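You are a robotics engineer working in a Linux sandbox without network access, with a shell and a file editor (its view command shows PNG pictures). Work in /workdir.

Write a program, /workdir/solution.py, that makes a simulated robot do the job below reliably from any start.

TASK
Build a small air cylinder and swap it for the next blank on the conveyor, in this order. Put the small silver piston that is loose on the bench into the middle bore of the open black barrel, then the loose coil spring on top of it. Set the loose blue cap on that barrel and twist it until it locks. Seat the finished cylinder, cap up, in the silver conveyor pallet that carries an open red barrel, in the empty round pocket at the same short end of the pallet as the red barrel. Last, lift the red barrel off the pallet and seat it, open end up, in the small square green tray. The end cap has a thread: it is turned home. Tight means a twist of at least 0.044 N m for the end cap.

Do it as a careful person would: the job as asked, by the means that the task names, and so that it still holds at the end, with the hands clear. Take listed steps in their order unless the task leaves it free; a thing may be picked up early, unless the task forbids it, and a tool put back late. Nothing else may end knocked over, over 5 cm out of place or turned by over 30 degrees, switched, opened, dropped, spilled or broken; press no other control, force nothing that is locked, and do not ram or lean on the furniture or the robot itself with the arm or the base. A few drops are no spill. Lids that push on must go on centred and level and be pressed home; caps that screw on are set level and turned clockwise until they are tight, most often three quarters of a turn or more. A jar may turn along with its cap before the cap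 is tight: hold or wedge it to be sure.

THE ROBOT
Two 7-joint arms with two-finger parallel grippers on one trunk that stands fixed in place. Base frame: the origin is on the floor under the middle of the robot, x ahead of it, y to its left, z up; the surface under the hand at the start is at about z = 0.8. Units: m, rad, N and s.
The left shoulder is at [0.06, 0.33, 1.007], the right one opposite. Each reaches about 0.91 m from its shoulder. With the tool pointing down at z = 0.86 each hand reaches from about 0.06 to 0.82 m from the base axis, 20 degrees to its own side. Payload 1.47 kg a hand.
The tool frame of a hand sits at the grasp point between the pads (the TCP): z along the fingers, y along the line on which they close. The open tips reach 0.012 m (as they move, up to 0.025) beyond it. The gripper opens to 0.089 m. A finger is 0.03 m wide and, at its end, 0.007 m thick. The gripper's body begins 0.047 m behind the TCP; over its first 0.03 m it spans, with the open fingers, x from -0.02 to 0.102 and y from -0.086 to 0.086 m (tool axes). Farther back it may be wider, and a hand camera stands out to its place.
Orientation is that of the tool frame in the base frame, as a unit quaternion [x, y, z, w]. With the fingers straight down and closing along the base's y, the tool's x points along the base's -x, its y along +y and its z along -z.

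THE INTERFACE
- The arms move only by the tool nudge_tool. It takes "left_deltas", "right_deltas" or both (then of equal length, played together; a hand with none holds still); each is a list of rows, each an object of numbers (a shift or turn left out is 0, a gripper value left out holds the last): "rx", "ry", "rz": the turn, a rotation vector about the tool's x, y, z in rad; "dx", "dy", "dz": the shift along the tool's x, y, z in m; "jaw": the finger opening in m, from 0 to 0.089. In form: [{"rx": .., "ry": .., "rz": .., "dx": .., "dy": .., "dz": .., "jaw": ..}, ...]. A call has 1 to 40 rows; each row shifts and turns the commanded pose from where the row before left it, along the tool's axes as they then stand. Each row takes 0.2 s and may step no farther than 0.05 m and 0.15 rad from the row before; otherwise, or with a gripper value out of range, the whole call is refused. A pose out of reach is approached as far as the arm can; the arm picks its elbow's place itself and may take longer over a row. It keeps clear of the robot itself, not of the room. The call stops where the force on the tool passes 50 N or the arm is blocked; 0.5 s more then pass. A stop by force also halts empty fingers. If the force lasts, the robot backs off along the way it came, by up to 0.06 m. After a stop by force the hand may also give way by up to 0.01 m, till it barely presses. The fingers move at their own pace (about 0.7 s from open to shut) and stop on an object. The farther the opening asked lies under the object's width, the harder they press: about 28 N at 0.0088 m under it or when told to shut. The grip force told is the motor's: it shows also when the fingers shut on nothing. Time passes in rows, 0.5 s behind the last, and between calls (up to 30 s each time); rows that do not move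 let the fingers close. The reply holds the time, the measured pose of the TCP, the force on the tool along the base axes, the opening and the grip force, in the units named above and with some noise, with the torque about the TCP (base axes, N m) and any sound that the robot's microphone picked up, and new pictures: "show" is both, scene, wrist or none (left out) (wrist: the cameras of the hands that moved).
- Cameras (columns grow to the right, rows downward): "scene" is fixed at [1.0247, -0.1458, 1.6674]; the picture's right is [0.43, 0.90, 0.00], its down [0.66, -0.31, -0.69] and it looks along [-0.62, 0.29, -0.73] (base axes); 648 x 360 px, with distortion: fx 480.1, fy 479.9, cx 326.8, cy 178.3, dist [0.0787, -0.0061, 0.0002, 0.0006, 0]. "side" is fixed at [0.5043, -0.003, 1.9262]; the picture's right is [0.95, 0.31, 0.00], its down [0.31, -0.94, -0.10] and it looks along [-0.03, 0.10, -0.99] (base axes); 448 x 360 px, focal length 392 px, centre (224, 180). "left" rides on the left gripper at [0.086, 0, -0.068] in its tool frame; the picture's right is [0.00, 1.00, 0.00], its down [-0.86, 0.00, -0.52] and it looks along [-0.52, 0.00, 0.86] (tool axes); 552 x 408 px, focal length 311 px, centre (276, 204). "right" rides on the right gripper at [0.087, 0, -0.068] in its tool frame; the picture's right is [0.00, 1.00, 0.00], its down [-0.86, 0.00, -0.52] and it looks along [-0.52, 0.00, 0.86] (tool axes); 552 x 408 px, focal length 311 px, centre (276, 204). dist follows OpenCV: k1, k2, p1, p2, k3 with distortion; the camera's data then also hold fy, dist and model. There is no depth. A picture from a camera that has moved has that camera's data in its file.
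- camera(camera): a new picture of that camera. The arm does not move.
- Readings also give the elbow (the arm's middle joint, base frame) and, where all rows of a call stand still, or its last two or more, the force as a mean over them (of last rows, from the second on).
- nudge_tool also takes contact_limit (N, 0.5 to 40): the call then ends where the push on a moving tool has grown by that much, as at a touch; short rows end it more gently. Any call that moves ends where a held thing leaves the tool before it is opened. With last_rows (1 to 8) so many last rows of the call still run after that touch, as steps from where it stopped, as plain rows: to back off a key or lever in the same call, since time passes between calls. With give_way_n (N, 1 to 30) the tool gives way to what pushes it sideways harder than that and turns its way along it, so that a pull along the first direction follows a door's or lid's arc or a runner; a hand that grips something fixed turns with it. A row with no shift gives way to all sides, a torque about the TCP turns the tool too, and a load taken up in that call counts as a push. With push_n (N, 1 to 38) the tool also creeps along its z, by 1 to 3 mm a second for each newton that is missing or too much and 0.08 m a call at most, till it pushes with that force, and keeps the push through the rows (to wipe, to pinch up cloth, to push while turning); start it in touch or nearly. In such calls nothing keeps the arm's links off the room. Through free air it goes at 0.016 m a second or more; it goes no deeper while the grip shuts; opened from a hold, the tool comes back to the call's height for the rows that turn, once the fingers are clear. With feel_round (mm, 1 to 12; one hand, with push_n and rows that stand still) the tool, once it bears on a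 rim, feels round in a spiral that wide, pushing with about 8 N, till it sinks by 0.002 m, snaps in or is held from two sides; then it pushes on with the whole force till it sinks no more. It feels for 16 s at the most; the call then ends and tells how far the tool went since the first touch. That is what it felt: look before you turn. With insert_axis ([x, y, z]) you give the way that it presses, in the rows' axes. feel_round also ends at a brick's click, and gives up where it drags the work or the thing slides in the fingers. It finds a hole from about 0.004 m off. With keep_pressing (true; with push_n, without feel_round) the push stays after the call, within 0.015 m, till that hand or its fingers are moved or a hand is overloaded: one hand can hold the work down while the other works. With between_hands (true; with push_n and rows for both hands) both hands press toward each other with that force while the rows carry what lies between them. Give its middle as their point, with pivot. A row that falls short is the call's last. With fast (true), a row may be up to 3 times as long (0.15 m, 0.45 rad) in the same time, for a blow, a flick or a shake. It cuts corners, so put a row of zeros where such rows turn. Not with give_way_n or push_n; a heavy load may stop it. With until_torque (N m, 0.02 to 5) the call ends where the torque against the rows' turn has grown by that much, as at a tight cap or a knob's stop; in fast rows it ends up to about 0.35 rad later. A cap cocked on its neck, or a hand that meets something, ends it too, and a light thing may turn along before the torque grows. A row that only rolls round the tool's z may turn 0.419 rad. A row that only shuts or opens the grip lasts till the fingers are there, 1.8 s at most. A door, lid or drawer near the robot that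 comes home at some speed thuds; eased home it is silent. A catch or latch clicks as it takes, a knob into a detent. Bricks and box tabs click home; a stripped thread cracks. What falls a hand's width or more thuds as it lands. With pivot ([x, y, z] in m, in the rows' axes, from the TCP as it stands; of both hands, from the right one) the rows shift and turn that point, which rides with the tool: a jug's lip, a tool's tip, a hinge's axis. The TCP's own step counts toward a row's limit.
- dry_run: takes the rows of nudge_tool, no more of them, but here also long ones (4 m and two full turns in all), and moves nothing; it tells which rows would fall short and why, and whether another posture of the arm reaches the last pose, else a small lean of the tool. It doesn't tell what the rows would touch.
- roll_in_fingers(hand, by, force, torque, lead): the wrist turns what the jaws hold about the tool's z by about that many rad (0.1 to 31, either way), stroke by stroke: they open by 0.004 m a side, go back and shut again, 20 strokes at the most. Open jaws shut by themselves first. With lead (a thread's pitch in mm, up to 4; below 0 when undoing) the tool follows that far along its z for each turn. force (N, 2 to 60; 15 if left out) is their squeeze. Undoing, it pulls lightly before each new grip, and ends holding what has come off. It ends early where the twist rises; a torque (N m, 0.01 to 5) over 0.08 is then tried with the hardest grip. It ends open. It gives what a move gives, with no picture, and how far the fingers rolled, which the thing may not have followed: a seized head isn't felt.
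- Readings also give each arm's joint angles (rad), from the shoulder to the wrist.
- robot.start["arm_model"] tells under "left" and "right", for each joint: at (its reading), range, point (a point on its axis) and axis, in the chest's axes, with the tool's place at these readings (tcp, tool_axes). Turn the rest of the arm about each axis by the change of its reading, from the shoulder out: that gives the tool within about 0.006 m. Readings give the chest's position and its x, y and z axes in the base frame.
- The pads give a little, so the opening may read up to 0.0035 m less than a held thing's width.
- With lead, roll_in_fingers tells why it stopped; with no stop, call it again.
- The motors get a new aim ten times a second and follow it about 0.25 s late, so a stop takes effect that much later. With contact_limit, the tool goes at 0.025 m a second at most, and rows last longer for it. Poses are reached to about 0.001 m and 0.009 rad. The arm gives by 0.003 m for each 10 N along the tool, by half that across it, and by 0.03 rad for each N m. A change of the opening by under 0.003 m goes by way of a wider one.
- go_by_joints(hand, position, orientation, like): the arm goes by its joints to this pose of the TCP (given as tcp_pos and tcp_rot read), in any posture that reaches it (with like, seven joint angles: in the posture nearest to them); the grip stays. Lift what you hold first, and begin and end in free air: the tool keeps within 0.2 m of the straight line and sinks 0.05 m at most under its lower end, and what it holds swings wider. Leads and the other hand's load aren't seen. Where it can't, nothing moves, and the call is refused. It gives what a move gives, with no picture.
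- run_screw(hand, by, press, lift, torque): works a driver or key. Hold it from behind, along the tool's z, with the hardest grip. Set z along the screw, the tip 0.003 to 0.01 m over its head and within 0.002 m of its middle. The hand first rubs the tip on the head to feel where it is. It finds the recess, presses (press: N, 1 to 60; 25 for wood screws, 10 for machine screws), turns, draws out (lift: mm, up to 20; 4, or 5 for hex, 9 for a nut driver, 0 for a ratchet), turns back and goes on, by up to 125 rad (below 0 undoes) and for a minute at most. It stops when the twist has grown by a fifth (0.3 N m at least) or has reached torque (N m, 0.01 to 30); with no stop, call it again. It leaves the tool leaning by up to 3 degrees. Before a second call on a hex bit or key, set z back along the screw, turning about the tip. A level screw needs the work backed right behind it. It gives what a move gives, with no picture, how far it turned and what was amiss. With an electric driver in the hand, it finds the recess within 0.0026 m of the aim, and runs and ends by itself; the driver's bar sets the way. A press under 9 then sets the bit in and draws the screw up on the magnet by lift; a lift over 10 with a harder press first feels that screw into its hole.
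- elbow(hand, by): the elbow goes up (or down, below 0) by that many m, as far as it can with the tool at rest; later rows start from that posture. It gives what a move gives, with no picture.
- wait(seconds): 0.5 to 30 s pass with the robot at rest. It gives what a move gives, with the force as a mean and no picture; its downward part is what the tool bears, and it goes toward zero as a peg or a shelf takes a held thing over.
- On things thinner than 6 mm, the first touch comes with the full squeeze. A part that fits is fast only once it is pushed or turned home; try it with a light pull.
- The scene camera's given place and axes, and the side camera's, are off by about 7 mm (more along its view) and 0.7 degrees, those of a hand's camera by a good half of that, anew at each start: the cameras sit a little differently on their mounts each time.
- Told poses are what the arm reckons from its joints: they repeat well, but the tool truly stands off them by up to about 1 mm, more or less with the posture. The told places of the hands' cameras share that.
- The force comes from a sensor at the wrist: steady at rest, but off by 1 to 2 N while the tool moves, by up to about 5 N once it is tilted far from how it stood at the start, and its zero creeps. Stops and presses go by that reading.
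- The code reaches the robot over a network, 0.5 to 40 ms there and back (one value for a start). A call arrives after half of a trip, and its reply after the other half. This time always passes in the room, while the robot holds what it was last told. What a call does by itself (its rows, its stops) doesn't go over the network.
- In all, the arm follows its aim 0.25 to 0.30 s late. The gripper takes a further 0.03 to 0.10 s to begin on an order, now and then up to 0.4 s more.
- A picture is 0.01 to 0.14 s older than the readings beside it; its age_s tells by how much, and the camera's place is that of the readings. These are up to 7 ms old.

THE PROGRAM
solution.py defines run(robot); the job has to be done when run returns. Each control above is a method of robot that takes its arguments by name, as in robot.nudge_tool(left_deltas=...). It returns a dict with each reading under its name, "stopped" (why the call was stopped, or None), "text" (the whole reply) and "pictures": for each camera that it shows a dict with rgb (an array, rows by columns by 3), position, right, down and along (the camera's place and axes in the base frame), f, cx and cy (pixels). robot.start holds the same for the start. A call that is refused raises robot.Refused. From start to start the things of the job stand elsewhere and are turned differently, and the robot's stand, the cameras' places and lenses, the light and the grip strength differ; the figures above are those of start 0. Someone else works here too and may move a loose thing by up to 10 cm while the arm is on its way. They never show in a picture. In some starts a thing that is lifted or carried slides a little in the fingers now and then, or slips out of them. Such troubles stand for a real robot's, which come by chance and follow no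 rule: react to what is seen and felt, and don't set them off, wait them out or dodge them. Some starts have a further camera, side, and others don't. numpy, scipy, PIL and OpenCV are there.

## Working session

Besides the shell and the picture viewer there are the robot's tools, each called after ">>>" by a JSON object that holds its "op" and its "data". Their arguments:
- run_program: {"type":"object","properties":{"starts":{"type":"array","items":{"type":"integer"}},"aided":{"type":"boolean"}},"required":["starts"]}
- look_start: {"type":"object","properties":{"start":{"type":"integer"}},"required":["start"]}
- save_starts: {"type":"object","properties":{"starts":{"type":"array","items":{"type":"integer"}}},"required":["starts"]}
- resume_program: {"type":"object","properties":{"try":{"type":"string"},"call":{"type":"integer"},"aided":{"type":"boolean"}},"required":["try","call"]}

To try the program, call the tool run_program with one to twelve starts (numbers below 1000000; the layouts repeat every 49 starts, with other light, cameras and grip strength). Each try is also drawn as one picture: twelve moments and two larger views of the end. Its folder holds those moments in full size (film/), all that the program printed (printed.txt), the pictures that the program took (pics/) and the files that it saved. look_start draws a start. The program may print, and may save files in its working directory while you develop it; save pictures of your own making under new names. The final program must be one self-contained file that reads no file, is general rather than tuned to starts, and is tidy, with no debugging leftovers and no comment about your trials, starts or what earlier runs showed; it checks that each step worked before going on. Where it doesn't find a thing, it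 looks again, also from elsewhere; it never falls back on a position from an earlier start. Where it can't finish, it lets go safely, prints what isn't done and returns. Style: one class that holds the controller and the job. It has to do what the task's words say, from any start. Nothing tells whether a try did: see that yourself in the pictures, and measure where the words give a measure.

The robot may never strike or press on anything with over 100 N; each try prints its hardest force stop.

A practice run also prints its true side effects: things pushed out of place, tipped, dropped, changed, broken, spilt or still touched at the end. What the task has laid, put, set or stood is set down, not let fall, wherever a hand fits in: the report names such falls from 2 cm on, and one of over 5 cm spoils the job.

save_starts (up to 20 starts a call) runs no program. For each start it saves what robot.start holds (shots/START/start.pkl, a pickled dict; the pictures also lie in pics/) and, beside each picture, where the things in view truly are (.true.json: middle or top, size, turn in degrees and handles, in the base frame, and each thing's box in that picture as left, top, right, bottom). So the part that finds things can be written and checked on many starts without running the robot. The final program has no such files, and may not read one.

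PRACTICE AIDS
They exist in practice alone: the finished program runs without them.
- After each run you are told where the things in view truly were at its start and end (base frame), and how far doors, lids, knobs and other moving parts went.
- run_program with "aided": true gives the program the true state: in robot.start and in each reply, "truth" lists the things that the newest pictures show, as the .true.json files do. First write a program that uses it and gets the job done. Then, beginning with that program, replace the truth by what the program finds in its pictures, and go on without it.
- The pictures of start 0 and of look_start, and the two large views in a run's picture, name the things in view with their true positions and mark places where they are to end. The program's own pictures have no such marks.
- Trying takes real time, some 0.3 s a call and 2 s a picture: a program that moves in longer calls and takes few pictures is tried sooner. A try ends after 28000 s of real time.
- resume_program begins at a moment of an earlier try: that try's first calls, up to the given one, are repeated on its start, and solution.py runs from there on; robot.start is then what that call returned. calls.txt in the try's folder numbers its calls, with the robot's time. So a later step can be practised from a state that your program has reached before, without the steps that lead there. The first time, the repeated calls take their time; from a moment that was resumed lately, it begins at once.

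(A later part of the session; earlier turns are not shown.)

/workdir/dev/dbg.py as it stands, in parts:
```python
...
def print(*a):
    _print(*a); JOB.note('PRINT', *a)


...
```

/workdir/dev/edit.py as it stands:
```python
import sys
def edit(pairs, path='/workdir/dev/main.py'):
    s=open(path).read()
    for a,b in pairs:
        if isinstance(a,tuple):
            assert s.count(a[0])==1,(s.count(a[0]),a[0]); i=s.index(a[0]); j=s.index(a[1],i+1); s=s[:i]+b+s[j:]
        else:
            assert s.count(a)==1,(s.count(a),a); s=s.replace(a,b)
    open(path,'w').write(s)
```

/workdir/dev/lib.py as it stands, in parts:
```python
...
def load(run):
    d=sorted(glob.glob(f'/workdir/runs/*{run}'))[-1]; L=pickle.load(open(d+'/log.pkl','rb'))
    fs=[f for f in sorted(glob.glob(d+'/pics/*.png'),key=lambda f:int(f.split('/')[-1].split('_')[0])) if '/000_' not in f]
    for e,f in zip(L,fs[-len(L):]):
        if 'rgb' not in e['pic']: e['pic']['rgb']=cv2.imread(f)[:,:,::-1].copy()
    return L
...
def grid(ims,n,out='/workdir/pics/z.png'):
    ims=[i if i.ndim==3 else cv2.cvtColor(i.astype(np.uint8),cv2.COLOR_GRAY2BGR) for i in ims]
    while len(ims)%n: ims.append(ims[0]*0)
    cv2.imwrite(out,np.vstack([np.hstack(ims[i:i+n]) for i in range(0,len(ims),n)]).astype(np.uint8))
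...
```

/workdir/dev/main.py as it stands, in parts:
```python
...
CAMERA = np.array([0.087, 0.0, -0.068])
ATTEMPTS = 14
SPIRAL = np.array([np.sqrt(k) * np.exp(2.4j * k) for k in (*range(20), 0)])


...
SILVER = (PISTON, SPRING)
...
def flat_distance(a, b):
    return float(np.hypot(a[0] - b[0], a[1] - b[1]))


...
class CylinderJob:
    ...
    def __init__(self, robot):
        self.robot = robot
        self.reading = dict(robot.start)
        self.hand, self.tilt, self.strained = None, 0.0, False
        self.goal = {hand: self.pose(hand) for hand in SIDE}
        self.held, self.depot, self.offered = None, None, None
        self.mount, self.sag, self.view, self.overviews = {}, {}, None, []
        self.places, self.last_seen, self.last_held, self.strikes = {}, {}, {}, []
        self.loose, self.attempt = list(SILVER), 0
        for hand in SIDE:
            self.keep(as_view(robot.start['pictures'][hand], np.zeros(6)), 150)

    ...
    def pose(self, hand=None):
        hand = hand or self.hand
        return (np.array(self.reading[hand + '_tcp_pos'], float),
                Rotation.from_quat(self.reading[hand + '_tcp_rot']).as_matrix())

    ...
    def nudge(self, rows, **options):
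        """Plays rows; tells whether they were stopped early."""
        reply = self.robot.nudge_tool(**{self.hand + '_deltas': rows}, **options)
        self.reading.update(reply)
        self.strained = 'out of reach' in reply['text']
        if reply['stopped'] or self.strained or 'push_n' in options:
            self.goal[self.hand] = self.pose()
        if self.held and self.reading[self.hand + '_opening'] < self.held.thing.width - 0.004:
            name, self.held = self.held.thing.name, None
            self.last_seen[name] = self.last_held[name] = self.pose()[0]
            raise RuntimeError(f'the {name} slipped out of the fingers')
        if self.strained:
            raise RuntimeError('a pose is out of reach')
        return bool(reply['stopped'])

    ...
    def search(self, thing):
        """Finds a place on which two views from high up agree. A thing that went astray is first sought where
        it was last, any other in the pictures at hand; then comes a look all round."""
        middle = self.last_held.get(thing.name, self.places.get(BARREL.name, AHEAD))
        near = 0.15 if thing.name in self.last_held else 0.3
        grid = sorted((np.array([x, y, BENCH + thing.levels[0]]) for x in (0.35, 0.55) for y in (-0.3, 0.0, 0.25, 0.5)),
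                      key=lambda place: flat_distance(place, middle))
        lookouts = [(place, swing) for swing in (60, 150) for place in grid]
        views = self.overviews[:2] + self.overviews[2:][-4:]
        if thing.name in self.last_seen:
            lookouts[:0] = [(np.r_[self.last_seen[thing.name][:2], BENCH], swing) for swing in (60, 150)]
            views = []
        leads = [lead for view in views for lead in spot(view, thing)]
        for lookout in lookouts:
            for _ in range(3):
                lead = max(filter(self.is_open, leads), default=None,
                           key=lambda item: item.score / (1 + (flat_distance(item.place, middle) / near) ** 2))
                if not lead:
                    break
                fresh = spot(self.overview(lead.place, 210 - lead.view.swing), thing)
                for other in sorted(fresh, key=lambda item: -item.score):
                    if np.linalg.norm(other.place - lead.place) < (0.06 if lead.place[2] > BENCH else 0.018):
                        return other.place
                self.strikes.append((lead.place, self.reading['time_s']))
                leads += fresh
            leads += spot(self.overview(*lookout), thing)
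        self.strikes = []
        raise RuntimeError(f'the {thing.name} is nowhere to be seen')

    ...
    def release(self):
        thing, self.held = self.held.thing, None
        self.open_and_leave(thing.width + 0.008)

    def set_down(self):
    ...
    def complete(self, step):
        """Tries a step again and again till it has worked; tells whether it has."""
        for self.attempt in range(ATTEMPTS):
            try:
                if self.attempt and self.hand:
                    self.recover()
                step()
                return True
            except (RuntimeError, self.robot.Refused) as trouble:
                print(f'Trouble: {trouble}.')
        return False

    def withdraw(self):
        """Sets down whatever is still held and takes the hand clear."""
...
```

>>> {"op": "run_program", "data": {"starts": [89,90,91,92,93,94,95,99], "aided": true}}

```text
start 89: the program ran to its end; ended at 1355 s after 816 calls; force stops 0; side effects: barrel pallet was dropped, not set down; barrel black was dropped, not set down; picture: runs/045_start89/film.png
truly, at the start (base frame, m): small piston middle [0.403, -0.068, 0.811], turned -155.0 degrees; barrel black top [0.497, -0.026, 0.802], turned -59.0 degrees; coil spring middle [0.347, -0.241, 0.808], turned 112.0 degrees; narrow-bore barrel middle [0.497, -0.026, 0.812], turned -22.0 degrees; pallet 07 front left pocket top [0.711, 0.274, 0.965], turned -90.0 degrees; wide-bore barrel middle [0.711, 0.208, 0.977], turned -80.0 degrees; green sample tray top [0.528, 0.056, 0.804], turned 55.0 degrees; end cap middle [0.43, -0.162, 0.804], turned -90.0 degrees; green sample tray middle [0.528, 0.056, 0.805], turned 55.0 degrees
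truly, at the end (base frame, m): small piston middle [0.712, 0.275, 0.978], turned -18.0 degrees; barrel black top [0.712, 0.275, 0.967], turned 82.0 degrees; narrow-bore barrel middle [0.712, 0.275, 0.977], turned 119.0 degrees; pallet 07 front left pocket top [0.711, 0.274, 0.965], turned -90.0 degrees; wide-bore barrel middle [0.571, 0.241, 0.012], turned -81.0 degrees; green sample tray top [0.524, 0.056, 0.804], turned 61.0 degrees; belt stop button middle [0.555, -0.493, 0.854], slid to -0.0 (shut 0.0, open 0.003); belt start button middle [0.555, -0.445, 0.854], slid to -0.0 (shut 0.0, open 0.003)
truly, parts that move: left data plug front screw turns from 0 (shut) to 720 (open) degrees: 0 at the start, 0 to 0 on the way, 0 at the end; left data plug back screw turns from 0 (shut) to 720 (open) degrees: 0 at the start, 0 to 0 on the way, 0 at the end; right data plug front screw turns from 0 (shut) to 720 (open) degrees: 0 at the start, 0 to 0 on the way, 0 at the end; belt start button slides from 0 (shut) to 3 (open) mm: -0 at the start, -0 to -0 on the way, -0 at the end; main switch turns from 0 (shut) to 90 (open) degrees: 90 at the start, 90 to 90 on the way, 90 at the end; belt stop button slides from 0 (shut) to 3 (open) mm: -0 at the start, -0 to -0 on the way, -0 at the end; cap feed button slides from 0 (shut) to 3 (open) mm: -0 at the start, -0 to -0 on the way, -0 at the end; left clamp knob turns from 0 (shut) to 180 (open) degrees: 0 at the start, 0 to 0 on the way, 0 at the end
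Trouble: the cap slipped out of the fingers.
Trouble: the cylinder slipped out of the fingers.
Trouble: the cylinder had fallen over.
Trouble: the red barrel slipped out of the fingers.
Trouble: the red barrel is nowhere to be seen.
Trouble: the red barrel is nowhere to be seen.
Trouble: the red barrel is nowhere to be seen.
Trouble: the red barrel is nowhere to be seen.
Trouble: the red barrel is nowhere to be seen.
Trouble: the red barrel is nowhere to be seen.
Trouble: the red barrel is nowhere to be seen.
Not done: seating the red barrel in the tray.

start 90: the program ran to its end; ended at 665 s after 424 calls; force stops 0; side effects: barrel pallet was dropped, not set down; cap spare was dropped, not set down; barrel black was dropped, not set down; picture: runs/045_start90/film.png
truly, at the start (base frame, m): small piston middle [0.441, -0.241, 0.811], turned -117.0 degrees; barrel black top [0.332, -0.01, 0.802], turned -90.0 degrees; coil spring middle [0.507, -0.289, 0.808], turned 130.0 degrees; narrow-bore barrel middle [0.332, -0.01, 0.812], turned -53.0 degrees; pallet 07 front left pocket top [0.711, 0.324, 0.965], turned -90.0 degrees; wide-bore barrel middle [0.711, 0.258, 0.977], turned -80.0 degrees; green sample tray top [0.515, -0.191, 0.804], turned -35.0 degrees; end cap middle [0.356, -0.15, 0.804], turned -90.0 degrees; relay module middle [0.526, -0.075, 0.821], turned -78.0 degrees
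truly, at the end (base frame, m): small piston middle [0.711, 0.324, 0.978], turned -43.0 degrees; barrel black top [0.71, 0.324, 0.967], turned -60.0 degrees; narrow-bore barrel middle [0.71, 0.324, 0.977], turned -23.0 degrees; pallet 07 front left pocket top [0.711, 0.324, 0.965], turned -90.0 degrees; wide-bore barrel middle [0.516, -0.191, 0.816], turned -76.0 degrees; green sample tray top [0.514, -0.191, 0.804], turned -35.0 degrees; spring feed button middle [0.555, -0.539, 0.854], slid to -0.0 (shut 0.0, open 0.003); cap feed button middle [0.555, -0.491, 0.854], slid to -0.0 (shut 0.0, open 0.003); belt stop button middle [0.555, -0.443, 0.854], slid to -0.0 (shut 0.0, open 0.003); belt start button middle [0.555, -0.395, 0.854], slid to -0.0 (shut 0.0, open 0.003)
truly, parts that move: spring feed button slides from 0 (shut) to 3 (open) mm: -0 at the start, -0 to -0 on the way, -0 at the end; cap feed button slides from 0 (shut) to 3 (open) mm: -0 at the start, -0 to -0 on the way, -0 at the end; belt stop button slides from 0 (shut) to 3 (open) mm: -0 at the start, -0 to -0 on the way, -0 at the end; emergency stop button slides from 0 (shut) to 7 (open) mm: 0 at the start, 0 to 0 on the way, 0 at the end; belt start button slides from 0 (shut) to 3 (open) mm: -0 at the start, -0 to -0 on the way, -0 at the end; breaker box door turns from 0 (shut) to 100 (open) degrees: 0 at the start, 0 to 0 on the way, 0 at the end; main switch turns from 0 (shut) to 90 (open) degrees: 90 at the start, 90 to 90 on the way, 90 at the end; right data plug front screw turns from 0 (shut) to 720 (open) degrees: 0 at the start, 0 to 0 on the way, 0 at the end
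Trouble: the piston is not where it was seen.
Trouble: the cap slipped out of the fingers.
Trouble: the cylinder slipped out of the fingers.
Trouble: the red barrel slipped out of the fingers.
The job is done.

start 91: the program ran to its end; ended at 1317 s after 825 calls; force stops 0; side effects: barrel black was dropped, not set down; barrel pallet was dropped, not set down; picture: runs/045_start91/film.png
truly, at the start (base frame, m): small piston middle [0.287, -0.196, 0.811], turned -87.0 degrees; barrel black top [0.32, 0.008, 0.802], turned 80.0 degrees; coil spring middle [0.441, 0.038, 0.808], turned -81.0 degrees; narrow-bore barrel middle [0.32, 0.008, 0.812], turned 117.0 degrees; pallet 07 front left pocket top [0.711, 0.324, 0.965], turned -90.0 degrees; wide-bore barrel middle [0.711, 0.258, 0.977], turned -80.0 degrees; green sample tray top [0.517, 0.1, 0.804], turned 82.0 degrees; end cap middle [0.43, -0.089, 0.804], turned -90.0 degrees
truly, at the end (base frame, m): small piston middle [0.711, 0.324, 0.978], turned -29.0 degrees; barrel black top [0.71, 0.324, 0.967], turned 115.0 degrees; narrow-bore barrel middle [0.71, 0.324, 0.977], turned 152.0 degrees; pallet 07 front left pocket top [0.711, 0.324, 0.965], turned -90.0 degrees; wide-bore barrel middle [0.907, -0.691, 0.012], turned 11.0 degrees; green sample tray top [0.517, 0.1, 0.804], turned 82.0 degrees; belt start button middle [0.555, -0.395, 0.854], slid to -0.0 (shut 0.0, open 0.003)
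truly, parts that move: breaker box door turns from 0 (shut) to 100 (open) degrees: 0 at the start, 0 to 0 on the way, 0 at the end; circuit breaker turns from 0 (shut) to 50 (open) degrees: 50 at the start, 50 to 50 on the way, 50 at the end; left data plug front screw turns from 0 (shut) to 720 (open) degrees: 0 at the start, 0 to 0 on the way, 0 at the end; left data plug back screw turns from 0 (shut) to 720 (open) degrees: 0 at the start, 0 to 0 on the way, 0 at the end; belt start button slides from 0 (shut) to 3 (open) mm: -0 at the start, -0 to -0 on the way, -0 at the end; right data plug front screw turns from 0 (shut) to 720 (open) degrees: 0 at the start, 0 to 0 on the way, 0 at the end; main switch turns from 0 (shut) to 90 (open) degrees: 90 at the start, 90 to 90 on the way, 90 at the end; belt stop button slides from 0 (shut) to 3 (open) mm: -0 at the start, -0 to -0 on the way, -0 at the end
Trouble: the black barrel is not where it was seen.
Trouble: that is the spring, not the piston.
Trouble: the cap slipped out of the fingers.
Trouble: the cylinder slipped out of the fingers.
Trouble: the red barrel slipped out of the fingers.
Trouble: the red barrel is nowhere to be seen.
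Trouble: the red barrel is nowhere to be seen.
Trouble: the red barrel is nowhere to be seen.
Trouble: the red barrel is nowhere to be seen.
Trouble: the red barrel is nowhere to be seen.
Trouble: the red barrel is nowhere to be seen.
Trouble: the red barrel is nowhere to be seen.
Not done: seating the red barrel in the tray.

start 92: the program ran to its end; ended at 819 s after 534 calls; force stops 0; side effects: cap spare tipped; picture: runs/045_start92/film.png
truly, at the start (base frame, m): small piston middle [0.453, -0.223, 0.811], turned -136.0 degrees; barrel black top [0.381, -0.099, 0.802], turned 179.0 degrees; coil spring middle [0.345, -0.299, 0.808], turned 59.0 degrees; narrow-bore barrel middle [0.381, -0.099, 0.812], turned -144.0 degrees; pallet 07 front left pocket top [0.711, 0.274, 0.965], turned -90.0 degrees; wide-bore barrel middle [0.711, 0.208, 0.977], turned -80.0 degrees; green sample tray top [0.533, 0.046, 0.804], turned 59.0 degrees; end cap middle [0.43, -0.161, 0.804], turned -90.0 degrees; relay module middle [0.6, -0.086, 0.821], turned -78.0 degrees
truly, at the end (base frame, m): small piston middle [0.381, -0.1, 0.813], turned -103.0 degrees; barrel black top [0.381, -0.1, 0.802], turned 179.0 degrees; narrow-bore barrel middle [0.381, -0.1, 0.812], turned -144.0 degrees; pallet 07 front left pocket top [0.711, 0.274, 0.965], turned -90.0 degrees; wide-bore barrel middle [0.711, 0.208, 0.977], turned -80.0 degrees; green sample tray top [0.533, 0.046, 0.804], turned 59.0 degrees; belt start button middle [0.555, -0.445, 0.854], slid to -0.0 (shut 0.0, open 0.003)
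truly, parts that move: left data plug front screw turns from 0 (shut) to 720 (open) degrees: 0 at the start, 0 to 0 on the way, 0 at the end; breaker box door turns from 0 (shut) to 100 (open) degrees: 0 at the start, 0 to 0 on the way, 0 at the end; belt start button slides from 0 (shut) to 3 (open) mm: -0 at the start, -0 to -0 on the way, -0 at the end; right data plug front screw turns from 0 (shut) to 720 (open) degrees: 0 at the start, 0 to 0 on the way, 0 at the end; main switch turns from 0 (shut) to 90 (open) degrees: 90 at the start, 90 to 90 on the way, 90 at the end; belt stop button slides from 0 (shut) to 3 (open) mm: -0 at the start, -0 to -0 on the way, -0 at the end; cap feed button slides from 0 (shut) to 3 (open) mm: -0 at the start, -0 to -0 on the way, -0 at the end; belt direction switch turns from 0 (shut) to 90 (open) degrees: 0 at the start, 0 to 0 on the way, 0 at the end
Trouble: the cap slipped out of the fingers.
Trouble: the cap is nowhere to be seen.
Trouble: the cap is nowhere to be seen.
Trouble: the cap is nowhere to be seen.
Trouble: the cap is nowhere to be seen.
Trouble: the cap is nowhere to be seen.
Trouble: the cap is nowhere to be seen.
Trouble: the cap is nowhere to be seen.
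Not done: setting the cap on the barrel; tightening the cap; seating the cylinder in the pallet; seating the red barrel in the tray.

start 93: the program ran to its end; ended at 1325 s after 803 calls; force stops 1, the hardest at 50 N; side effects: barrel pallet was dropped, not set down; barrel black was dropped, not set down; picture: runs/045_start93/film.png
truly, at the start (base frame, m): small piston middle [0.464, -0.138, 0.811], turned -28.0 degrees; barrel black top [0.368, -0.04, 0.802], turned -5.0 degrees; coil spring middle [0.402, -0.196, 0.808], turned -138.0 degrees; narrow-bore barrel middle [0.368, -0.04, 0.812], turned 32.0 degrees; pallet 07 front left pocket top [0.761, 0.224, 0.965], turned -90.0 degrees; wide-bore barrel middle [0.761, 0.158, 0.977], turned -80.0 degrees; green sample tray top [0.57, -0.012, 0.804], turned -29.0 degrees
truly, at the end (base frame, m): small piston middle [0.761, 0.225, 0.978], turned 27.0 degrees; barrel black top [0.76, 0.225, 0.967], turned 25.0 degrees; coil spring middle [0.761, 0.225, 0.98], turned -87.0 degrees; narrow-bore barrel middle [0.76, 0.225, 0.977], turned 62.0 degrees; pallet 07 front left pocket top [0.761, 0.224, 0.965], turned -90.0 degrees; wide-bore barrel middle [1.28, 0.045, 0.012], turned 28.0 degrees; green sample tray top [0.57, -0.012, 0.804], turned -29.0 degrees
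truly, parts that move: breaker box door turns from 0 (shut) to 100 (open) degrees: 0 at the start, 0 to 0 on the way, 0 at the end; circuit breaker turns from 0 (shut) to 50 (open) degrees: 50 at the start, 50 to 50 on the way, 50 at the end; left data plug front screw turns from 0 (shut) to 720 (open) degrees: 0 at the start, 0 to 0 on the way, 0 at the end; belt start button slides from 0 (shut) to 3 (open) mm: -0 at the start, -0 to -0 on the way, -0 at the end; right data plug front screw turns from 0 (shut) to 720 (open) degrees: 0 at the start, 0 to 0 on the way, 0 at the end; main switch turns from 0 (shut) to 90 (open) degrees: 90 at the start, 90 to 90 on the way, 90 at the end; belt stop button slides from 0 (shut) to 3 (open) mm: -0 at the start, -0 to -0 on the way, -0 at the end; left data plug back screw turns from 0 (shut) to 720 (open) degrees: 0 at the start, 0 to 0 on the way, 0 at the end
Trouble: the piston is not where it was seen.
Trouble: that is the spring, not the piston.
Trouble: the cap slipped out of the fingers.
Trouble: the cylinder slipped out of the fingers.
Trouble: the red barrel slipped out of the fingers.
Trouble: the hand was stopped on its way.
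Trouble: the red barrel is nowhere to be seen.
Trouble: the red barrel is nowhere to be seen.
Trouble: the red barrel is nowhere to be seen.
Trouble: the red barrel is nowhere to be seen.
Trouble: the red barrel is nowhere to be seen.
Trouble: the red barrel is nowhere to be seen.
Not done: seating the red barrel in the tray.

start 94: the program ran to its end; ended at 2028 s after 1196 calls; force stops 0; side effects: cap spare on the floor; cap spare was dropped, not set down; barrel black was dropped, not set down; picture: runs/045_start94/film.png
truly, at the start (base frame, m): small piston middle [0.504, 0.135, 0.811], turned -95.0 degrees; barrel black top [0.317, 0.248, 0.802], turned 85.0 degrees; coil spring middle [0.482, -0.008, 0.808], turned -86.0 degrees; narrow-bore barrel middle [0.317, 0.248, 0.812], turned 122.0 degrees; pallet 07 front left pocket top [0.344, 0.661, 0.965], turned -45.0 degrees; wide-bore barrel middle [0.391, 0.614, 0.977], turned -35.0 degrees; green sample tray top [0.559, 0.192, 0.804], turned 134.0 degrees; end cap middle [0.395, 0.042, 0.804], turned -45.0 degrees; relay module middle [0.462, 0.215, 0.821], turned -33.0 degrees; workpiece pallet middle [0.407, 0.677, 0.951], turned -45.0 degrees; left data plug front screw middle [0.516, 0.46, 0.864], turned to 0.0 degrees (shut 0.0, open 720.0); left data plug middle [0.532, 0.477, 0.856], turned -45.0 degrees; left data plug back screw middle [0.549, 0.494, 0.864], turned to 0.0 degrees (shut 0.0, open 720.0); green sample tray middle [0.559, 0.192, 0.805], turned 134.0 degrees
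truly, at the end (base frame, m): small piston middle [0.078, 0.58, 0.019], turned 90.0 degrees; narrow-bore barrel middle [0.077, 0.58, 0.02], turned -85.0 degrees; pallet 07 front left pocket top [0.344, 0.661, 0.965], turned -45.0 degrees; wide-bore barrel middle [0.391, 0.614, 0.977], turned -35.0 degrees; green sample tray top [0.559, 0.192, 0.804], turned 134.0 degrees; workpiece pallet middle [0.407, 0.677, 0.951], turned -45.0 degrees; left data plug front screw middle [0.516, 0.46, 0.864], turned to 0.0 degrees (shut 0.0, open 720.0); workpiece pallet middle [0.533, 0.804, 0.951], turned -45.0 degrees; left data plug back screw middle [0.549, 0.494, 0.864], turned to 0.0 degrees (shut 0.0, open 720.0); left data plug middle [0.532, 0.477, 0.856], turned -45.0 degrees
truly, parts that move: left data plug front screw turns from 0 (shut) to 720 (open) degrees: 0 at the start, 0 to 0 on the way, 0 at the end; left data plug back screw turns from 0 (shut) to 720 (open) degrees: 0 at the start, 0 to 0 on the way, 0 at the end; breaker box door turns from 0 (shut) to 100 (open) degrees: 0 at the start, 0 to 0 on the way, 0 at the end; belt start button slides from 0 (shut) to 3 (open) mm: -0 at the start, -0 to -0 on the way, -0 at the end; belt stop button slides from 0 (shut) to 3 (open) mm: -0 at the start, -0 to -0 on the way, -0 at the end; main switch turns from 0 (shut) to 90 (open) degrees: 90 at the start, 90 to 90 on the way, 90 at the end; right data plug front screw turns from 0 (shut) to 720 (open) degrees: 0 at the start, 0 to 0 on the way, 0 at the end; cap feed button slides from 0 (shut) to 3 (open) mm: -0 at the start, -0 to -0 on the way, -0 at the end
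Trouble: the black barrel is not where it was seen.
Trouble: the cap slipped out of the fingers.
Trouble: the cylinder slipped out of the fingers.
Trouble: the cylinder is nowhere to be seen.
Trouble: the cylinder is nowhere to be seen.
Trouble: the cylinder is nowhere to be seen.
Trouble: the cylinder is nowhere to be seen.
Trouble: the cylinder is nowhere to be seen.
Trouble: the cylinder is nowhere to be seen.
Trouble: the cylinder is nowhere to be seen.
Not done: seating the cylinder in the pallet; seating the red barrel in the tray.

start 95: the program ran to its end; ended at 538 s after 376 calls; force stops 7, the hardest at 54 N; side effects: barrel black was dropped, not set down; picture: runs/045_start95/film.png
truly, at the start (base frame, m): small piston middle [0.314, -0.251, 0.811], turned 70.0 degrees; barrel black top [0.325, -0.027, 0.802], turned -135.0 degrees; coil spring middle [0.431, -0.035, 0.808], turned -143.0 degrees; narrow-bore barrel middle [0.325, -0.027, 0.812], turned -98.0 degrees; pallet 07 front left pocket top [0.711, 0.274, 0.965], turned -90.0 degrees; wide-bore barrel middle [0.711, 0.208, 0.977], turned -80.0 degrees; green sample tray top [0.513, -0.003, 0.804], turned 48.0 degrees; end cap middle [0.43, -0.142, 0.804], turned -90.0 degrees
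truly, at the end (base frame, m): small piston middle [0.468, 0.083, 0.814], turned 106.0 degrees; barrel black top [0.467, 0.083, 0.803], turned -136.0 degrees; narrow-bore barrel middle [0.467, 0.083, 0.813], turned -99.0 degrees; pallet 07 front left pocket top [0.711, 0.274, 0.965], turned -90.0 degrees; wide-bore barrel middle [0.711, 0.208, 0.977], turned -80.0 degrees; green sample tray top [0.513, -0.003, 0.804], turned 48.0 degrees
truly, parts that move: cap feed button slides from 0 (shut) to 3 (open) mm: -0 at the start, -0 to -0 on the way, -0 at the end; spring feed button slides from 0 (shut) to 3 (open) mm: -0 at the start, -0 to -0 on the way, -0 at the end; belt stop button slides from 0 (shut) to 3 (open) mm: -0 at the start, -0 to -0 on the way, -0 at the end; belt start button slides from 0 (shut) to 3 (open) mm: -0 at the start, -0 to -0 on the way, -0 at the end; breaker box door turns from 0 (shut) to 100 (open) degrees: 0 at the start, 0 to 0 on the way, 0 at the end; circuit breaker turns from 0 (shut) to 50 (open) degrees: 50 at the start, 50 to 50 on the way, 50 at the end; left data plug front screw turns from 0 (shut) to 720 (open) degrees: 0 at the start, 0 to 0 on the way, 0 at the end; right data plug front screw turns from 0 (shut) to 720 (open) degrees: 0 at the start, 0 to 0 on the way, 0 at the end
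Trouble: that is the spring, not the piston.
Trouble: the cap slipped out of the fingers.
Trouble: the cylinder slipped out of the fingers.
Trouble: the hand was stopped on its way.
Trouble: the hand was stopped on its way.
Trouble: the hand was stopped on its way.
Trouble: the hand was stopped on its way.
Trouble: the hand was stopped on its way.
Trouble: the hand was stopped on its way.
Trouble: the hand was stopped on its way.
Not done: seating the cylinder in the pallet; seating the red barrel in the tray.

start 99: the program ran to its end; ended at 1255 s after 749 calls; force stops 0; side effects: barrel black was dropped, not set down; barrel pallet was dropped, not set down; picture: runs/045_start99/film.png
truly, at the start (base frame, m): small piston middle [0.299, -0.091, 0.811], turned 175.0 degrees; barrel black top [0.435, -0.058, 0.802], turned -64.0 degrees; coil spring middle [0.398, -0.296, 0.808], turned -66.0 degrees; narrow-bore barrel middle [0.435, -0.058, 0.812], turned -27.0 degrees; pallet 07 front left pocket top [0.711, 0.224, 0.965], turned -90.0 degrees; wide-bore barrel middle [0.711, 0.158, 0.977], turned -80.0 degrees; green sample tray top [0.573, 0.002, 0.804], turned -173.0 degrees; end cap middle [0.43, -0.203, 0.804], turned -90.0 degrees
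truly, at the end (base frame, m): small piston middle [0.711, 0.224, 0.978], turned 180.0 degrees; barrel black top [0.71, 0.224, 0.967], turned -42.0 degrees; narrow-bore barrel middle [0.71, 0.224, 0.977], turned -5.0 degrees; pallet 07 front left pocket top [0.711, 0.224, 0.965], turned -90.0 degrees; wide-bore barrel middle [1.9, 1.567, 0.02], turned -137.0 degrees; green sample tray top [0.573, 0.002, 0.804], turned -173.0 degrees
truly, parts that move: breaker box door turns from 0 (shut) to 100 (open) degrees: 0 at the start, 0 to 0 on the way, 0 at the end; left data plug front screw turns from 0 (shut) to 720 (open) degrees: 0 at the start, 0 to 0 on the way, 0 at the end; circuit breaker turns from 0 (shut) to 50 (open) degrees: 50 at the start, 50 to 50 on the way, 50 at the end; right data plug front screw turns from 0 (shut) to 720 (open) degrees: 0 at the start, 0 to 0 on the way, 0 at the end; belt stop button slides from 0 (shut) to 3 (open) mm: -0 at the start, -0 to -0 on the way, -0 at the end; main switch turns from 0 (shut) to 90 (open) degrees: 90 at the start, 90 to 90 on the way, 90 at the end; belt start button slides from 0 (shut) to 3 (open) mm: -0 at the start, -0 to -0 on the way, -0 at the end; cap feed button slides from 0 (shut) to 3 (open) mm: -0 at the start, -0 to -0 on the way, -0 at the end
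Trouble: the cap slipped out of the fingers.
Trouble: the cylinder slipped out of the fingers.
Trouble: the red barrel slipped out of the fingers.
Trouble: the red barrel is nowhere to be seen.
Trouble: the red barrel is nowhere to be seen.
Trouble: the red barrel is nowhere to be seen.
Trouble: the red barrel is nowhere to be seen.
Trouble: the red barrel is nowhere to be seen.
Trouble: the red barrel is nowhere to be seen.
Trouble: the red barrel is nowhere to be seen.
Not done: seating the red barrel in the tray.
```

```bash
cd /workdir; for s in 89 90 91 92 93 94 95 99; do echo "== $s"; grep 'DROP\|NOW narrow\|NOW wide\|NOW end\|NOW green\|NOW relay\|STOP\|Error\|PRINT' runs/045_start$s/say.txt | awk '/DROP/{p=1} p' | grep -v 'slipped' | cut -c1-110 | head -24; done
```

```text
== 89
 199.6 DROP cap [ 0.4441 -0.1328  0.8349]
 205.7       NOW end cap [0.444, -0.132, 0.804] tilt 0 was [0.43, -0.162, 0.804]
 252.3       NOW end cap [0.497, -0.026, 0.825] tilt 0 was [0.444, -0.132, 0.804]
 310.1       NOW narrow-bore barrel [0.502, -0.021, 0.812] tilt 0 was [0.496, -0.026, 0.812]
 310.1       NOW end cap [0.502, -0.021, 0.825] tilt 0 was [0.496, -0.026, 0.825]
 372.4 DROP cylinder [0.5252 0.0157 1.0702]
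 379.6       NOW narrow-bore barrel [0.526, -0.032, 0.82] tilt 90 was [0.502, -0.021, 0.812]
 379.6       NOW end cap [0.526, -0.044, 0.82] tilt 90 was [0.502, -0.021, 0.825]
 379.6       NOW green sample tray [0.526, 0.061, 0.805] tilt 0 was [0.528, 0.056, 0.805]
 434.8 PRINT Trouble: the cylinder had fallen over.
 441.0       NOW narrow-bore barrel [0.53, -0.032, 0.812] tilt 0 was [0.526, -0.032, 0.82]
 441.0       NOW end cap [0.53, -0.032, 0.825] tilt 0 was [0.526, -0.044, 0.82]
 528.2 DROP red barrel [0.5587 0.0929 1.0689]
 535.6       NOW green sample tray [0.524, 0.056, 0.805] tilt 0 was [0.526, 0.061, 0.805]
 672.4 PRINT Trouble: the red barrel is nowhere to be seen.
 783.3 PRINT Trouble: the red barrel is nowhere to be seen.
 895.5 PRINT Trouble: the red barrel is nowhere to be seen.
1011.2 PRINT Trouble: the red barrel is nowhere to be seen.
1124.7 PRINT Trouble: the red barrel is nowhere to be seen.
1239.2 PRINT Trouble: the red barrel is nowhere to be seen.
1353.6 PRINT Trouble: the red barrel is nowhere to be seen.
1355.4 PRINT Not done: seating the red barrel in the tray.
== 90
 271.7 DROP cap [ 0.3485 -0.0995  0.8358]
 277.9       NOW end cap [0.349, -0.097, 0.804] tilt 0 was [0.356, -0.15, 0.804]
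 333.2       NOW end cap [0.333, -0.009, 0.829] tilt 0 was [0.349, -0.097, 0.804]
 393.5       NOW end cap [0.33, -0.008, 0.825] tilt 0 was [0.333, -0.009, 0.829]
 421.8       NOW narrow-bore barrel [0.334, -0.003, 0.812] tilt 0 was [0.33, -0.008, 0.812]
 426.0       NOW end cap [0.334, -0.003, 0.825] tilt 0 was [0.33, -0.008, 0.825]
 482.9 DROP cylinder [0.4194 0.0762 1.0704]
 490.1       NOW narrow-bore barrel [0.422, 0.074, 0.812] tilt 0 was [0.334, -0.003, 0.812]
 490.1       NOW end cap [0.422, 0.074, 0.825] tilt 0 was [0.334, -0.003, 0.825]
 586.3 DROP red barrel [ 0.5253 -0.1661  1.0683]
 635.3       NOW wide-bore barrel [0.516, -0.191, 0.851] tilt 17 was [0.553, -0.162, 0.818]
 643.5       NOW wide-bore barrel [0.517, -0.191, 0.822] tilt 17 was [0.516, -0.191, 0.851]
 651.3       NOW wide-bore barrel [0.516, -0.191, 0.816] tilt 0 was [0.517, -0.191, 0.822]
 664.8 PRINT The job is done.
== 91
 239.5 DROP cap [ 0.4189 -0.0868  0.8355]
 245.5       NOW end cap [0.419, -0.086, 0.804] tilt 0 was [0.43, -0.089, 0.804]
 291.4       NOW end cap [0.315, -0.058, 0.825] tilt 0 was [0.419, -0.086, 0.804]
 348.0       NOW narrow-bore barrel [0.32, -0.054, 0.812] tilt 0 was [0.315, -0.058, 0.812]
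 353.6       NOW end cap [0.32, -0.054, 0.825] tilt 0 was [0.315, -0.058, 0.825]
 412.1 DROP cylinder [0.4449 0.07   1.0722]
 419.4       NOW narrow-bore barrel [0.453, 0.056, 0.812] tilt 0 was [0.32, -0.054, 0.812]
 419.4       NOW end cap [0.453, 0.056, 0.825] tilt 0 was [0.32, -0.054, 0.825]
 502.0 DROP red barrel [0.5416 0.1268 1.0683]
 620.6 PRINT Trouble: the red barrel is nowhere to be seen.
 741.6 PRINT Trouble: the red barrel is nowhere to be seen.
 864.3 PRINT Trouble: the red barrel is nowhere to be seen.
 962.4 PRINT Trouble: the red barrel is nowhere to be seen.
1081.5 PRINT Trouble: the red barrel is nowhere to be seen.
1210.0 PRINT Trouble: the red barrel is nowhere to be seen.
1314.8 PRINT Trouble: the red barrel is nowhere to be seen.
1317.3 PRINT Not done: seating the red barrel in the tray.
== 92
 214.9 DROP cap [ 0.4007 -0.1252  0.8592]
 220.8       NOW end cap [0.394, -0.123, 0.818] tilt 63 was [0.43, -0.161, 0.804]
 290.1 PRINT Trouble: the cap is nowhere to be seen.
 373.6 PRINT Trouble: the cap is nowhere to be seen.
 461.4 PRINT Trouble: the cap is nowhere to be seen.
 546.1 PRINT Trouble: the cap is nowhere to be seen.
 642.4 PRINT Trouble: the cap is nowhere to be seen.
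 729.9 PRINT Trouble: the cap is nowhere to be seen.
 816.3 PRINT Trouble: the cap is nowhere to be seen.
 818.9 PRINT Not done: setting the cap on the barrel; tightening the cap; seating the cylinder in the pallet; 
== 93
 269.8 DROP cap [ 0.3857 -0.1763  0.8354]
 276.1       NOW end cap [0.387, -0.175, 0.804] tilt 0 was [0.397, -0.25, 0.804]
 328.1       NOW end cap [0.367, -0.04, 0.829] tilt 0 was [0.387, -0.175, 0.804]
 407.7       NOW end cap [0.366, -0.04, 0.825] tilt 0 was [0.367, -0.04, 0.829]
 435.9       NOW narrow-bore barrel [0.375, -0.035, 0.812] tilt 0 was [0.366, -0.04, 0.812]
 439.6       NOW end cap [0.375, -0.035, 0.825] tilt 0 was [0.366, -0.04, 0.825]
 497.7 DROP cylinder [ 0.4143 -0.0058  1.0707]
 505.5       NOW narrow-bore barrel [0.414, -0.007, 0.812] tilt 0 was [0.375, -0.035, 0.812]
 505.5       NOW end cap [0.414, -0.007, 0.825] tilt 0 was [0.375, -0.035, 0.825]
 586.5 DROP red barrel [0.5987 0.0191 1.0683]
 675.5 STOP call 441 right [0.659, -0.5311, 0.885] F [1.1, 0.5, 5.5] jaw 0.0892 0.2 stopped in row 5 (right ha
 675.5 PRINT Trouble: the hand was stopped on its way.
 782.6 PRINT Trouble: the red barrel is nowhere to be seen.
 889.7 PRINT Trouble: the red barrel is nowhere to be seen.
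1000.4 PRINT Trouble: the red barrel is nowhere to be seen.
1109.2 PRINT Trouble: the red barrel is nowhere to be seen.
1216.3 PRINT Trouble: the red barrel is nowhere to be seen.
1323.5 PRINT Trouble: the red barrel is nowhere to be seen.
1325.3 PRINT Not done: seating the red barrel in the tray.
== 94
 244.5 DROP cap [0.3277 0.1296 0.835 ]
 250.5       NOW end cap [0.326, 0.129, 0.804] tilt 0 was [0.395, 0.042, 0.804]
 293.4       NOW end cap [0.257, 0.222, 0.829] tilt 0 was [0.326, 0.129, 0.804]
 357.3       NOW end cap [0.257, 0.222, 0.825] tilt 0 was [0.257, 0.222, 0.829]
 381.2       NOW narrow-bore barrel [0.262, 0.22, 0.812] tilt 0 was [0.257, 0.222, 0.812]
 400.6       NOW end cap [0.262, 0.22, 0.825] tilt 0 was [0.257, 0.222, 0.825]
 412.7 DROP cylinder [0.2864 0.3516 1.0668]
 417.1       NOW narrow-bore barrel [0.077, 0.58, 0.02] tilt 90 was [0.262, 0.22, 0.812]
 616.1 PRINT Trouble: the cylinder is nowhere to be seen.
 858.6 PRINT Trouble: the cylinder is nowhere to be seen.
1108.3 PRINT Trouble: the cylinder is nowhere to be seen.
1346.7 PRINT Trouble: the cylinder is nowhere to be seen.
1566.3 PRINT Trouble: the cylinder is nowhere to be seen.
1803.8 PRINT Trouble: the cylinder is nowhere to be seen.
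2024.9 PRINT Trouble: the cylinder is nowhere to be seen.
2028.1 PRINT Not done: seating the cylinder in the pallet; seating the red barrel in the tray.
== 95
 263.5 DROP cap [ 0.3939 -0.1018  0.8356]
 269.4       NOW end cap [0.389, -0.103, 0.804] tilt 0 was [0.43, -0.142, 0.804]
 318.7       NOW end cap [0.325, -0.025, 0.829] tilt 0 was [0.389, -0.103, 0.804]
 391.2       NOW end cap [0.325, -0.024, 0.825] tilt 0 was [0.325, -0.025, 0.829]
 418.6       NOW narrow-bore barrel [0.333, -0.018, 0.812] tilt 0 was [0.325, -0.024, 0.812]
 441.6       NOW end cap [0.333, -0.018, 0.825] tilt 0 was [0.325, -0.024, 0.825]
 452.5 DROP cylinder [0.4642 0.085  1.0693]
 459.7       NOW narrow-bore barrel [0.467, 0.083, 0.813] tilt 1 was [0.333, -0.018, 0.812]
 459.7       NOW end cap [0.467, 0.082, 0.825] tilt 1 was [0.333, -0.018, 0.825]
 471.7 STOP call 320 left [0.415, 0.1129, 0.8794] F [-0.9, -0.4, 0.1] jaw 0.0723 0.1 stopped in row 2 (left ha
 471.7 PRINT Trouble: the hand was stopped on its way.
 483.4 STOP call 330 left [0.4144, 0.1159, 0.8801] F [-0.3, 0.5, 0.5] jaw 0.0861 0.1 stopped in row 2 (left ha
 483.4 PRINT Trouble: the hand was stopped on its way.
 492.6 STOP call 338 left [0.4158, 0.1127, 0.8779] F [-1.5, -0.1, -0.4] jaw 0.0741 0.1 stopped in row 2 (left 
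 492.6 PRINT Trouble: the hand was stopped on its way.
 501.9 STOP call 346 left [0.4177, 0.1138, 0.879] F [-2.8, -1.8, 0.2] jaw 0.0816 0.1 stopped in row 3 (left ha
 501.9 PRINT Trouble: the hand was stopped on its way.
 512.4 STOP call 355 left [0.4187, 0.115, 0.8816] F [-1.6, 0.1, 0.7] jaw 0.0636 0.1 stopped in row 2 (left han
 512.4 PRINT Trouble: the hand was stopped on its way.
 522.5 STOP call 364 left [0.4152, 0.1152, 0.8798] F [-0.9, 0.3, 0.0] jaw 0.0819 0.0 stopped in row 2 (left ha
 522.5 PRINT Trouble: the hand was stopped on its way.
 532.9 STOP call 373 left [0.4169, 0.1138, 0.8824] F [-1.3, -0.2, 0.2] jaw 0.0717 0.0 stopped in row 2 (left h
 532.9 PRINT Trouble: the hand was stopped on its way.
 538.5 PRINT Not done: seating the cylinder in the pallet; seating the red barrel in the tray.
== 99
 219.7 DROP cap [ 0.432  -0.1744  0.8352]
 225.7       NOW end cap [0.432, -0.174, 0.804] tilt 0 was [0.43, -0.203, 0.804]
 280.4       NOW end cap [0.436, -0.056, 0.829] tilt 0 was [0.432, -0.174, 0.804]
 332.4       NOW end cap [0.435, -0.057, 0.825] tilt 0 was [0.436, -0.056, 0.829]
 360.7       NOW narrow-bore barrel [0.441, -0.052, 0.812] tilt 0 was [0.435, -0.057, 0.812]
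 360.7       NOW end cap [0.441, -0.052, 0.825] tilt 0 was [0.435, -0.057, 0.825]
 425.4 DROP cylinder [ 0.4541 -0.0331  1.0716]
 433.3       NOW narrow-bore barrel [0.456, -0.034, 0.812] tilt 0 was [0.44, -0.052, 0.812]
 433.3       NOW end cap [0.456, -0.034, 0.825] tilt 0 was [0.44, -0.052, 0.825]
 515.3 DROP red barrel [0.5899 0.0279 1.0689]
 620.0 PRINT Trouble: the red barrel is nowhere to be seen.
 732.4 PRINT Trouble: the red barrel is nowhere to be seen.
 833.6 PRINT Trouble: the red barrel is nowhere to be seen.
 939.6 PRINT Trouble: the red barrel is nowhere to be seen.
1045.6 PRINT Trouble: the red barrel is nowhere to be seen.
1149.3 PRINT Trouble: the red barrel is nowhere to be seen.
1253.0 PRINT Trouble: the red barrel is nowhere to be seen.
1254.7 PRINT Not done: seating the red barrel in the tray.
```

```bash
cd /workdir; awk '/DROP red/{p=1} p' runs/045_start93/say.txt | grep -B14 -m1 STOP | cut -c1-170; echo; awk '/DROP cyl/{p=1} p' runs/045_start95/say.txt | head -24 | cut -c1-170
cd dev; cat > t.py <<'EOF'
from lib import *
ims=[]
L=load('045_start93'); i=max(k for k,e in enumerate(L) if e['call']<441)
for k in (i-1,i): ims.append(L[k]['pic']['rgb'][:,:,::-1].copy())
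L=load('045_start95'); i=max(k for k,e in enumerate(L) if e['call']<320)
for k in (i-1,i): ims.append(L[k]['pic']['rgb'][:,:,::-1].copy())
grid(ims,2)
EOF
python t.py
```

```text
 648.1 look 87 overview<search<use_hand_for call 425
 648.1    overview of [0.35  0.    0.945] 150
 650.9 look 88 overview<search<use_hand_for call 427
 650.9    overview of [ 0.55  -0.3    0.945] 150
 657.5 look 89 overview<search<use_hand_for call 430
 657.5    overview of [ 0.6718 -0.5378  0.8   ] 60
 660.5 look 90 overview<search<use_hand_for call 432
 660.5    found red barrel [ 0.6744 -0.525   0.8   ] off [-605.6 -570. ] tilt 0
 666.6 look 91 examine<locate<bring call 435
 666.6    located tray [ 0.5698 -0.0115  0.8   ] [('tray', 0.99)] off [-0.2  0.5] tilt 0
 670.1 look 92 examine<locate<pick call 437
 670.1    face False 0.0 0.1041
 673.9 look 93 examine<locate<pick call 440
 673.9    located red barrel None [('red barrel', 0.6), ('red barrel', 0.12)]
 675.5 STOP call 441 right [0.659, -0.5311, 0.885] F [1.1, 0.5, 5.5] jaw 0.0892 0.2 stopped in row 5 (right hand): the force on the tool passed its limit at 50 N (the rea

 452.5 DROP cylinder [0.4642 0.085  1.0693]
 453.9 msg call 309 left [0.4686, 0.0796, 1.0737] F [-0.3, 0.7, 0.4] jaw 0.0441 0.0 
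 453.9     ['heard: thud']
 455.4 PRINT Trouble: the cylinder slipped out of the fingers.
 455.4    overview of [0.4686 0.0795 0.8   ] 60
 459.7       NOW small piston [0.468, 0.083, 0.814] tilt 1 was [0.333, -0.018, 0.813]
 459.7       NOW coil spring [0.468, 0.082, 0.816] tilt 1 was [0.333, -0.018, 0.815]
 459.7       NOW narrow-bore barrel [0.467, 0.083, 0.813] tilt 1 was [0.333, -0.018, 0.812]
 459.7       NOW end cap [0.467, 0.082, 0.825] tilt 1 was [0.333, -0.018, 0.825]
 459.7 look 56 overview<search<use_hand_for call 312
 459.7    overview of [0.4692 0.0818 0.8   ] 150
 463.4 look 57 overview<search<use_hand_for call 314
 463.4    found cylinder [0.4683 0.0818 0.8   ] off [ 1.3 -1.2] tilt 1
 466.8 look 58 examine<locate<bring call 316
 466.8    located pocket [0.7121 0.2745 0.9651] [('pocket', 0.92)] off [1.1 0.5] tilt None
 470.7 look 59 examine<locate<pick call 319
 470.7    face True 0.9187 0.3204
 470.7    located cylinder [0.4689 0.0824 0.8   ] [('cylinder', 1.0)] off [ 1.9 -0.6] tilt 1
 470.7    roomiest 0 [0.13, 0.12, 0.09]
 471.7 STOP call 320 left [0.415, 0.1129, 0.8794] F [-0.9, -0.4, 0.1] jaw 0.0723 0.1 stopped in row 2 (left hand): the force on the tool passed its limit at 50 N (the rea
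 471.7 PRINT Trouble: the hand was stopped on its way.
 477.2 look 60 examine<locate<bring call 325
 477.2    located pocket [0.7121 0.2746 0.9651] [('pocket', 0.91)] off [1.1 0.6] tilt None
 482.4 look 61 examine<locate<pick call 329
```

View /workdir/pics/z.png

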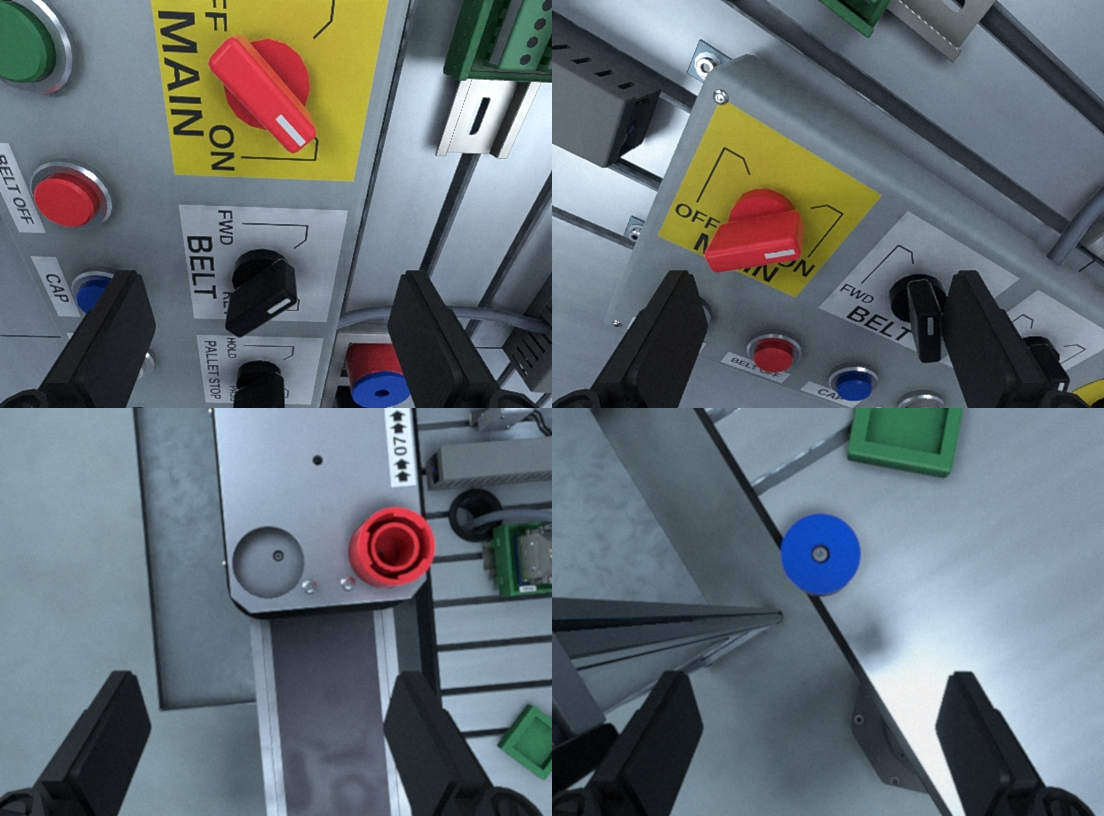

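```bash
cd /workdir/dev; grep -h -o 'stopped in row [0-9]* ([a-z]* hand): .*' ../runs/04*/say.txt | sed 's/[0-9]\+/N/g' | cut -c1-130 | sort | uniq -c; cat > /tmp/e.py <<'EOF'
from edit import edit
edit([
("ATTEMPTS = 14\n","ATTEMPTS = 14\nBUMPS = 2\n"),
("self.loose, self.attempt = list(SILVER), 0\n","self.loose, self.attempt, self.bumps = list(SILVER), 0, 0\n"),
("""        self.strained = 'out of reach' in reply['text']
""","""        self.strained = 'out of reach' in reply['text']
        self.bumps += 'passed its limit' in (reply['stopped'] or '')
"""),
('''        it was last, any other in the pictures at hand; then comes a look all round."""
''','''        it was last, any other in the pictures at hand; then comes a look all round. A coloured patch far from
        where the thing left the hand is taken for something else."""
'''),
("""        near = 0.15 if thing.name in self.last_held else 0.3
""","""        near = 0.15 if thing.name in self.last_held else 0.3
        far = 0.25 if thing.name in self.last_held and thing.colour else np.inf
"""),
("""                lead = max(filter(self.is_open, leads), default=None,
""","""                leads = [lead for lead in leads if flat_distance(lead.place, middle) < far]
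                lead = max(filter(self.is_open, leads), default=None,
"""),
("""        thing, self.held = self.held.thing, None
        self.open_and_leave""","""        thing, self.held = self.held.thing, None
        self.last_held[thing.name] = self.pose()[0]
        self.open_and_leave"""),
('''        """Tries a step again and again till it has worked; tells whether it has."""
        for self.attempt in range(ATTEMPTS):
''','''        """Tries a step again and again, unless the hand keeps bumping into something; tells whether it has worked."""
        self.bumps = 0
        for self.attempt in range(ATTEMPTS):
'''),
("""                print(f'Trouble: {trouble}.')
""","""                print(f'Trouble: {trouble}.')
            if self.bumps > BUMPS:
                break
"""),
],'main.py')
EOF
PYTHONPATH=. python /tmp/e.py; awk 'length>120' main.py; diff main_v10.py main.py; grep -n "last_held\|last_seen" main.py
```

```text
      1 stopped in row N (left hand): the arm was blocked (arm near the other arm); the commanded pose is now the measured one
      7 stopped in row N (left hand): the force on the tool passed its limit at N N (the readings are from after the stop); the commanded
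      1 stopped in row N (right hand): the force on the tool passed its limit at N N (the readings are from after the stop); the commande
      1 stopped in row N (right hand): the held thing left the tool; the commanded pose is now the measured one
19a20
> BUMPS = 2
438c439
<         self.loose, self.attempt = list(SILVER), 0
---
>         self.loose, self.attempt, self.bumps = list(SILVER), 0, 0
483a485
>         self.bumps += 'passed its limit' in (reply['stopped'] or '')
636c638,639
<         it was last, any other in the pictures at hand; then comes a look all round."""
---
>         it was last, any other in the pictures at hand; then comes a look all round. A coloured patch far from
>         where the thing left the hand is taken for something else."""
638a642
>         far = 0.25 if thing.name in self.last_held and thing.colour else np.inf
648a653
>                 leads = [lead for lead in leads if flat_distance(lead.place, middle) < far]
848a854
>         self.last_held[thing.name] = self.pose()[0]
1066c1072,1073
<         """Tries a step again and again till it has worked; tells whether it has."""
---
>         """Tries a step again and again, unless the hand keeps bumping into something; tells whether it has worked."""
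>         self.bumps = 0
1074a1082,1083
>             if self.bumps > BUMPS:
>                 break
438:        self.places, self.last_seen, self.last_held, self.strikes = {}, {}, {}, []
490:            self.last_seen[name] = self.last_held[name] = self.pose()[0]
640:        middle = self.last_held.get(thing.name, self.places.get(BARREL.name, AHEAD))
641:        near = 0.15 if thing.name in self.last_held else 0.3
642:        far = 0.25 if thing.name in self.last_held and thing.colour else np.inf
647:        if thing.name in self.last_seen:
648:            lookouts[:0] = [(np.r_[self.last_seen[thing.name][:2], BENCH], swing) for swing in (60, 150)]
686:        self.last_seen[thing.name] = self.places.pop(thing.name)
687:        self.strikes.append((self.last_seen[thing.name], self.reading['time_s']))
834:        self.last_seen[thing.name] = self.last_held[thing.name] = place
854:        self.last_held[thing.name] = self.pose()[0]
```

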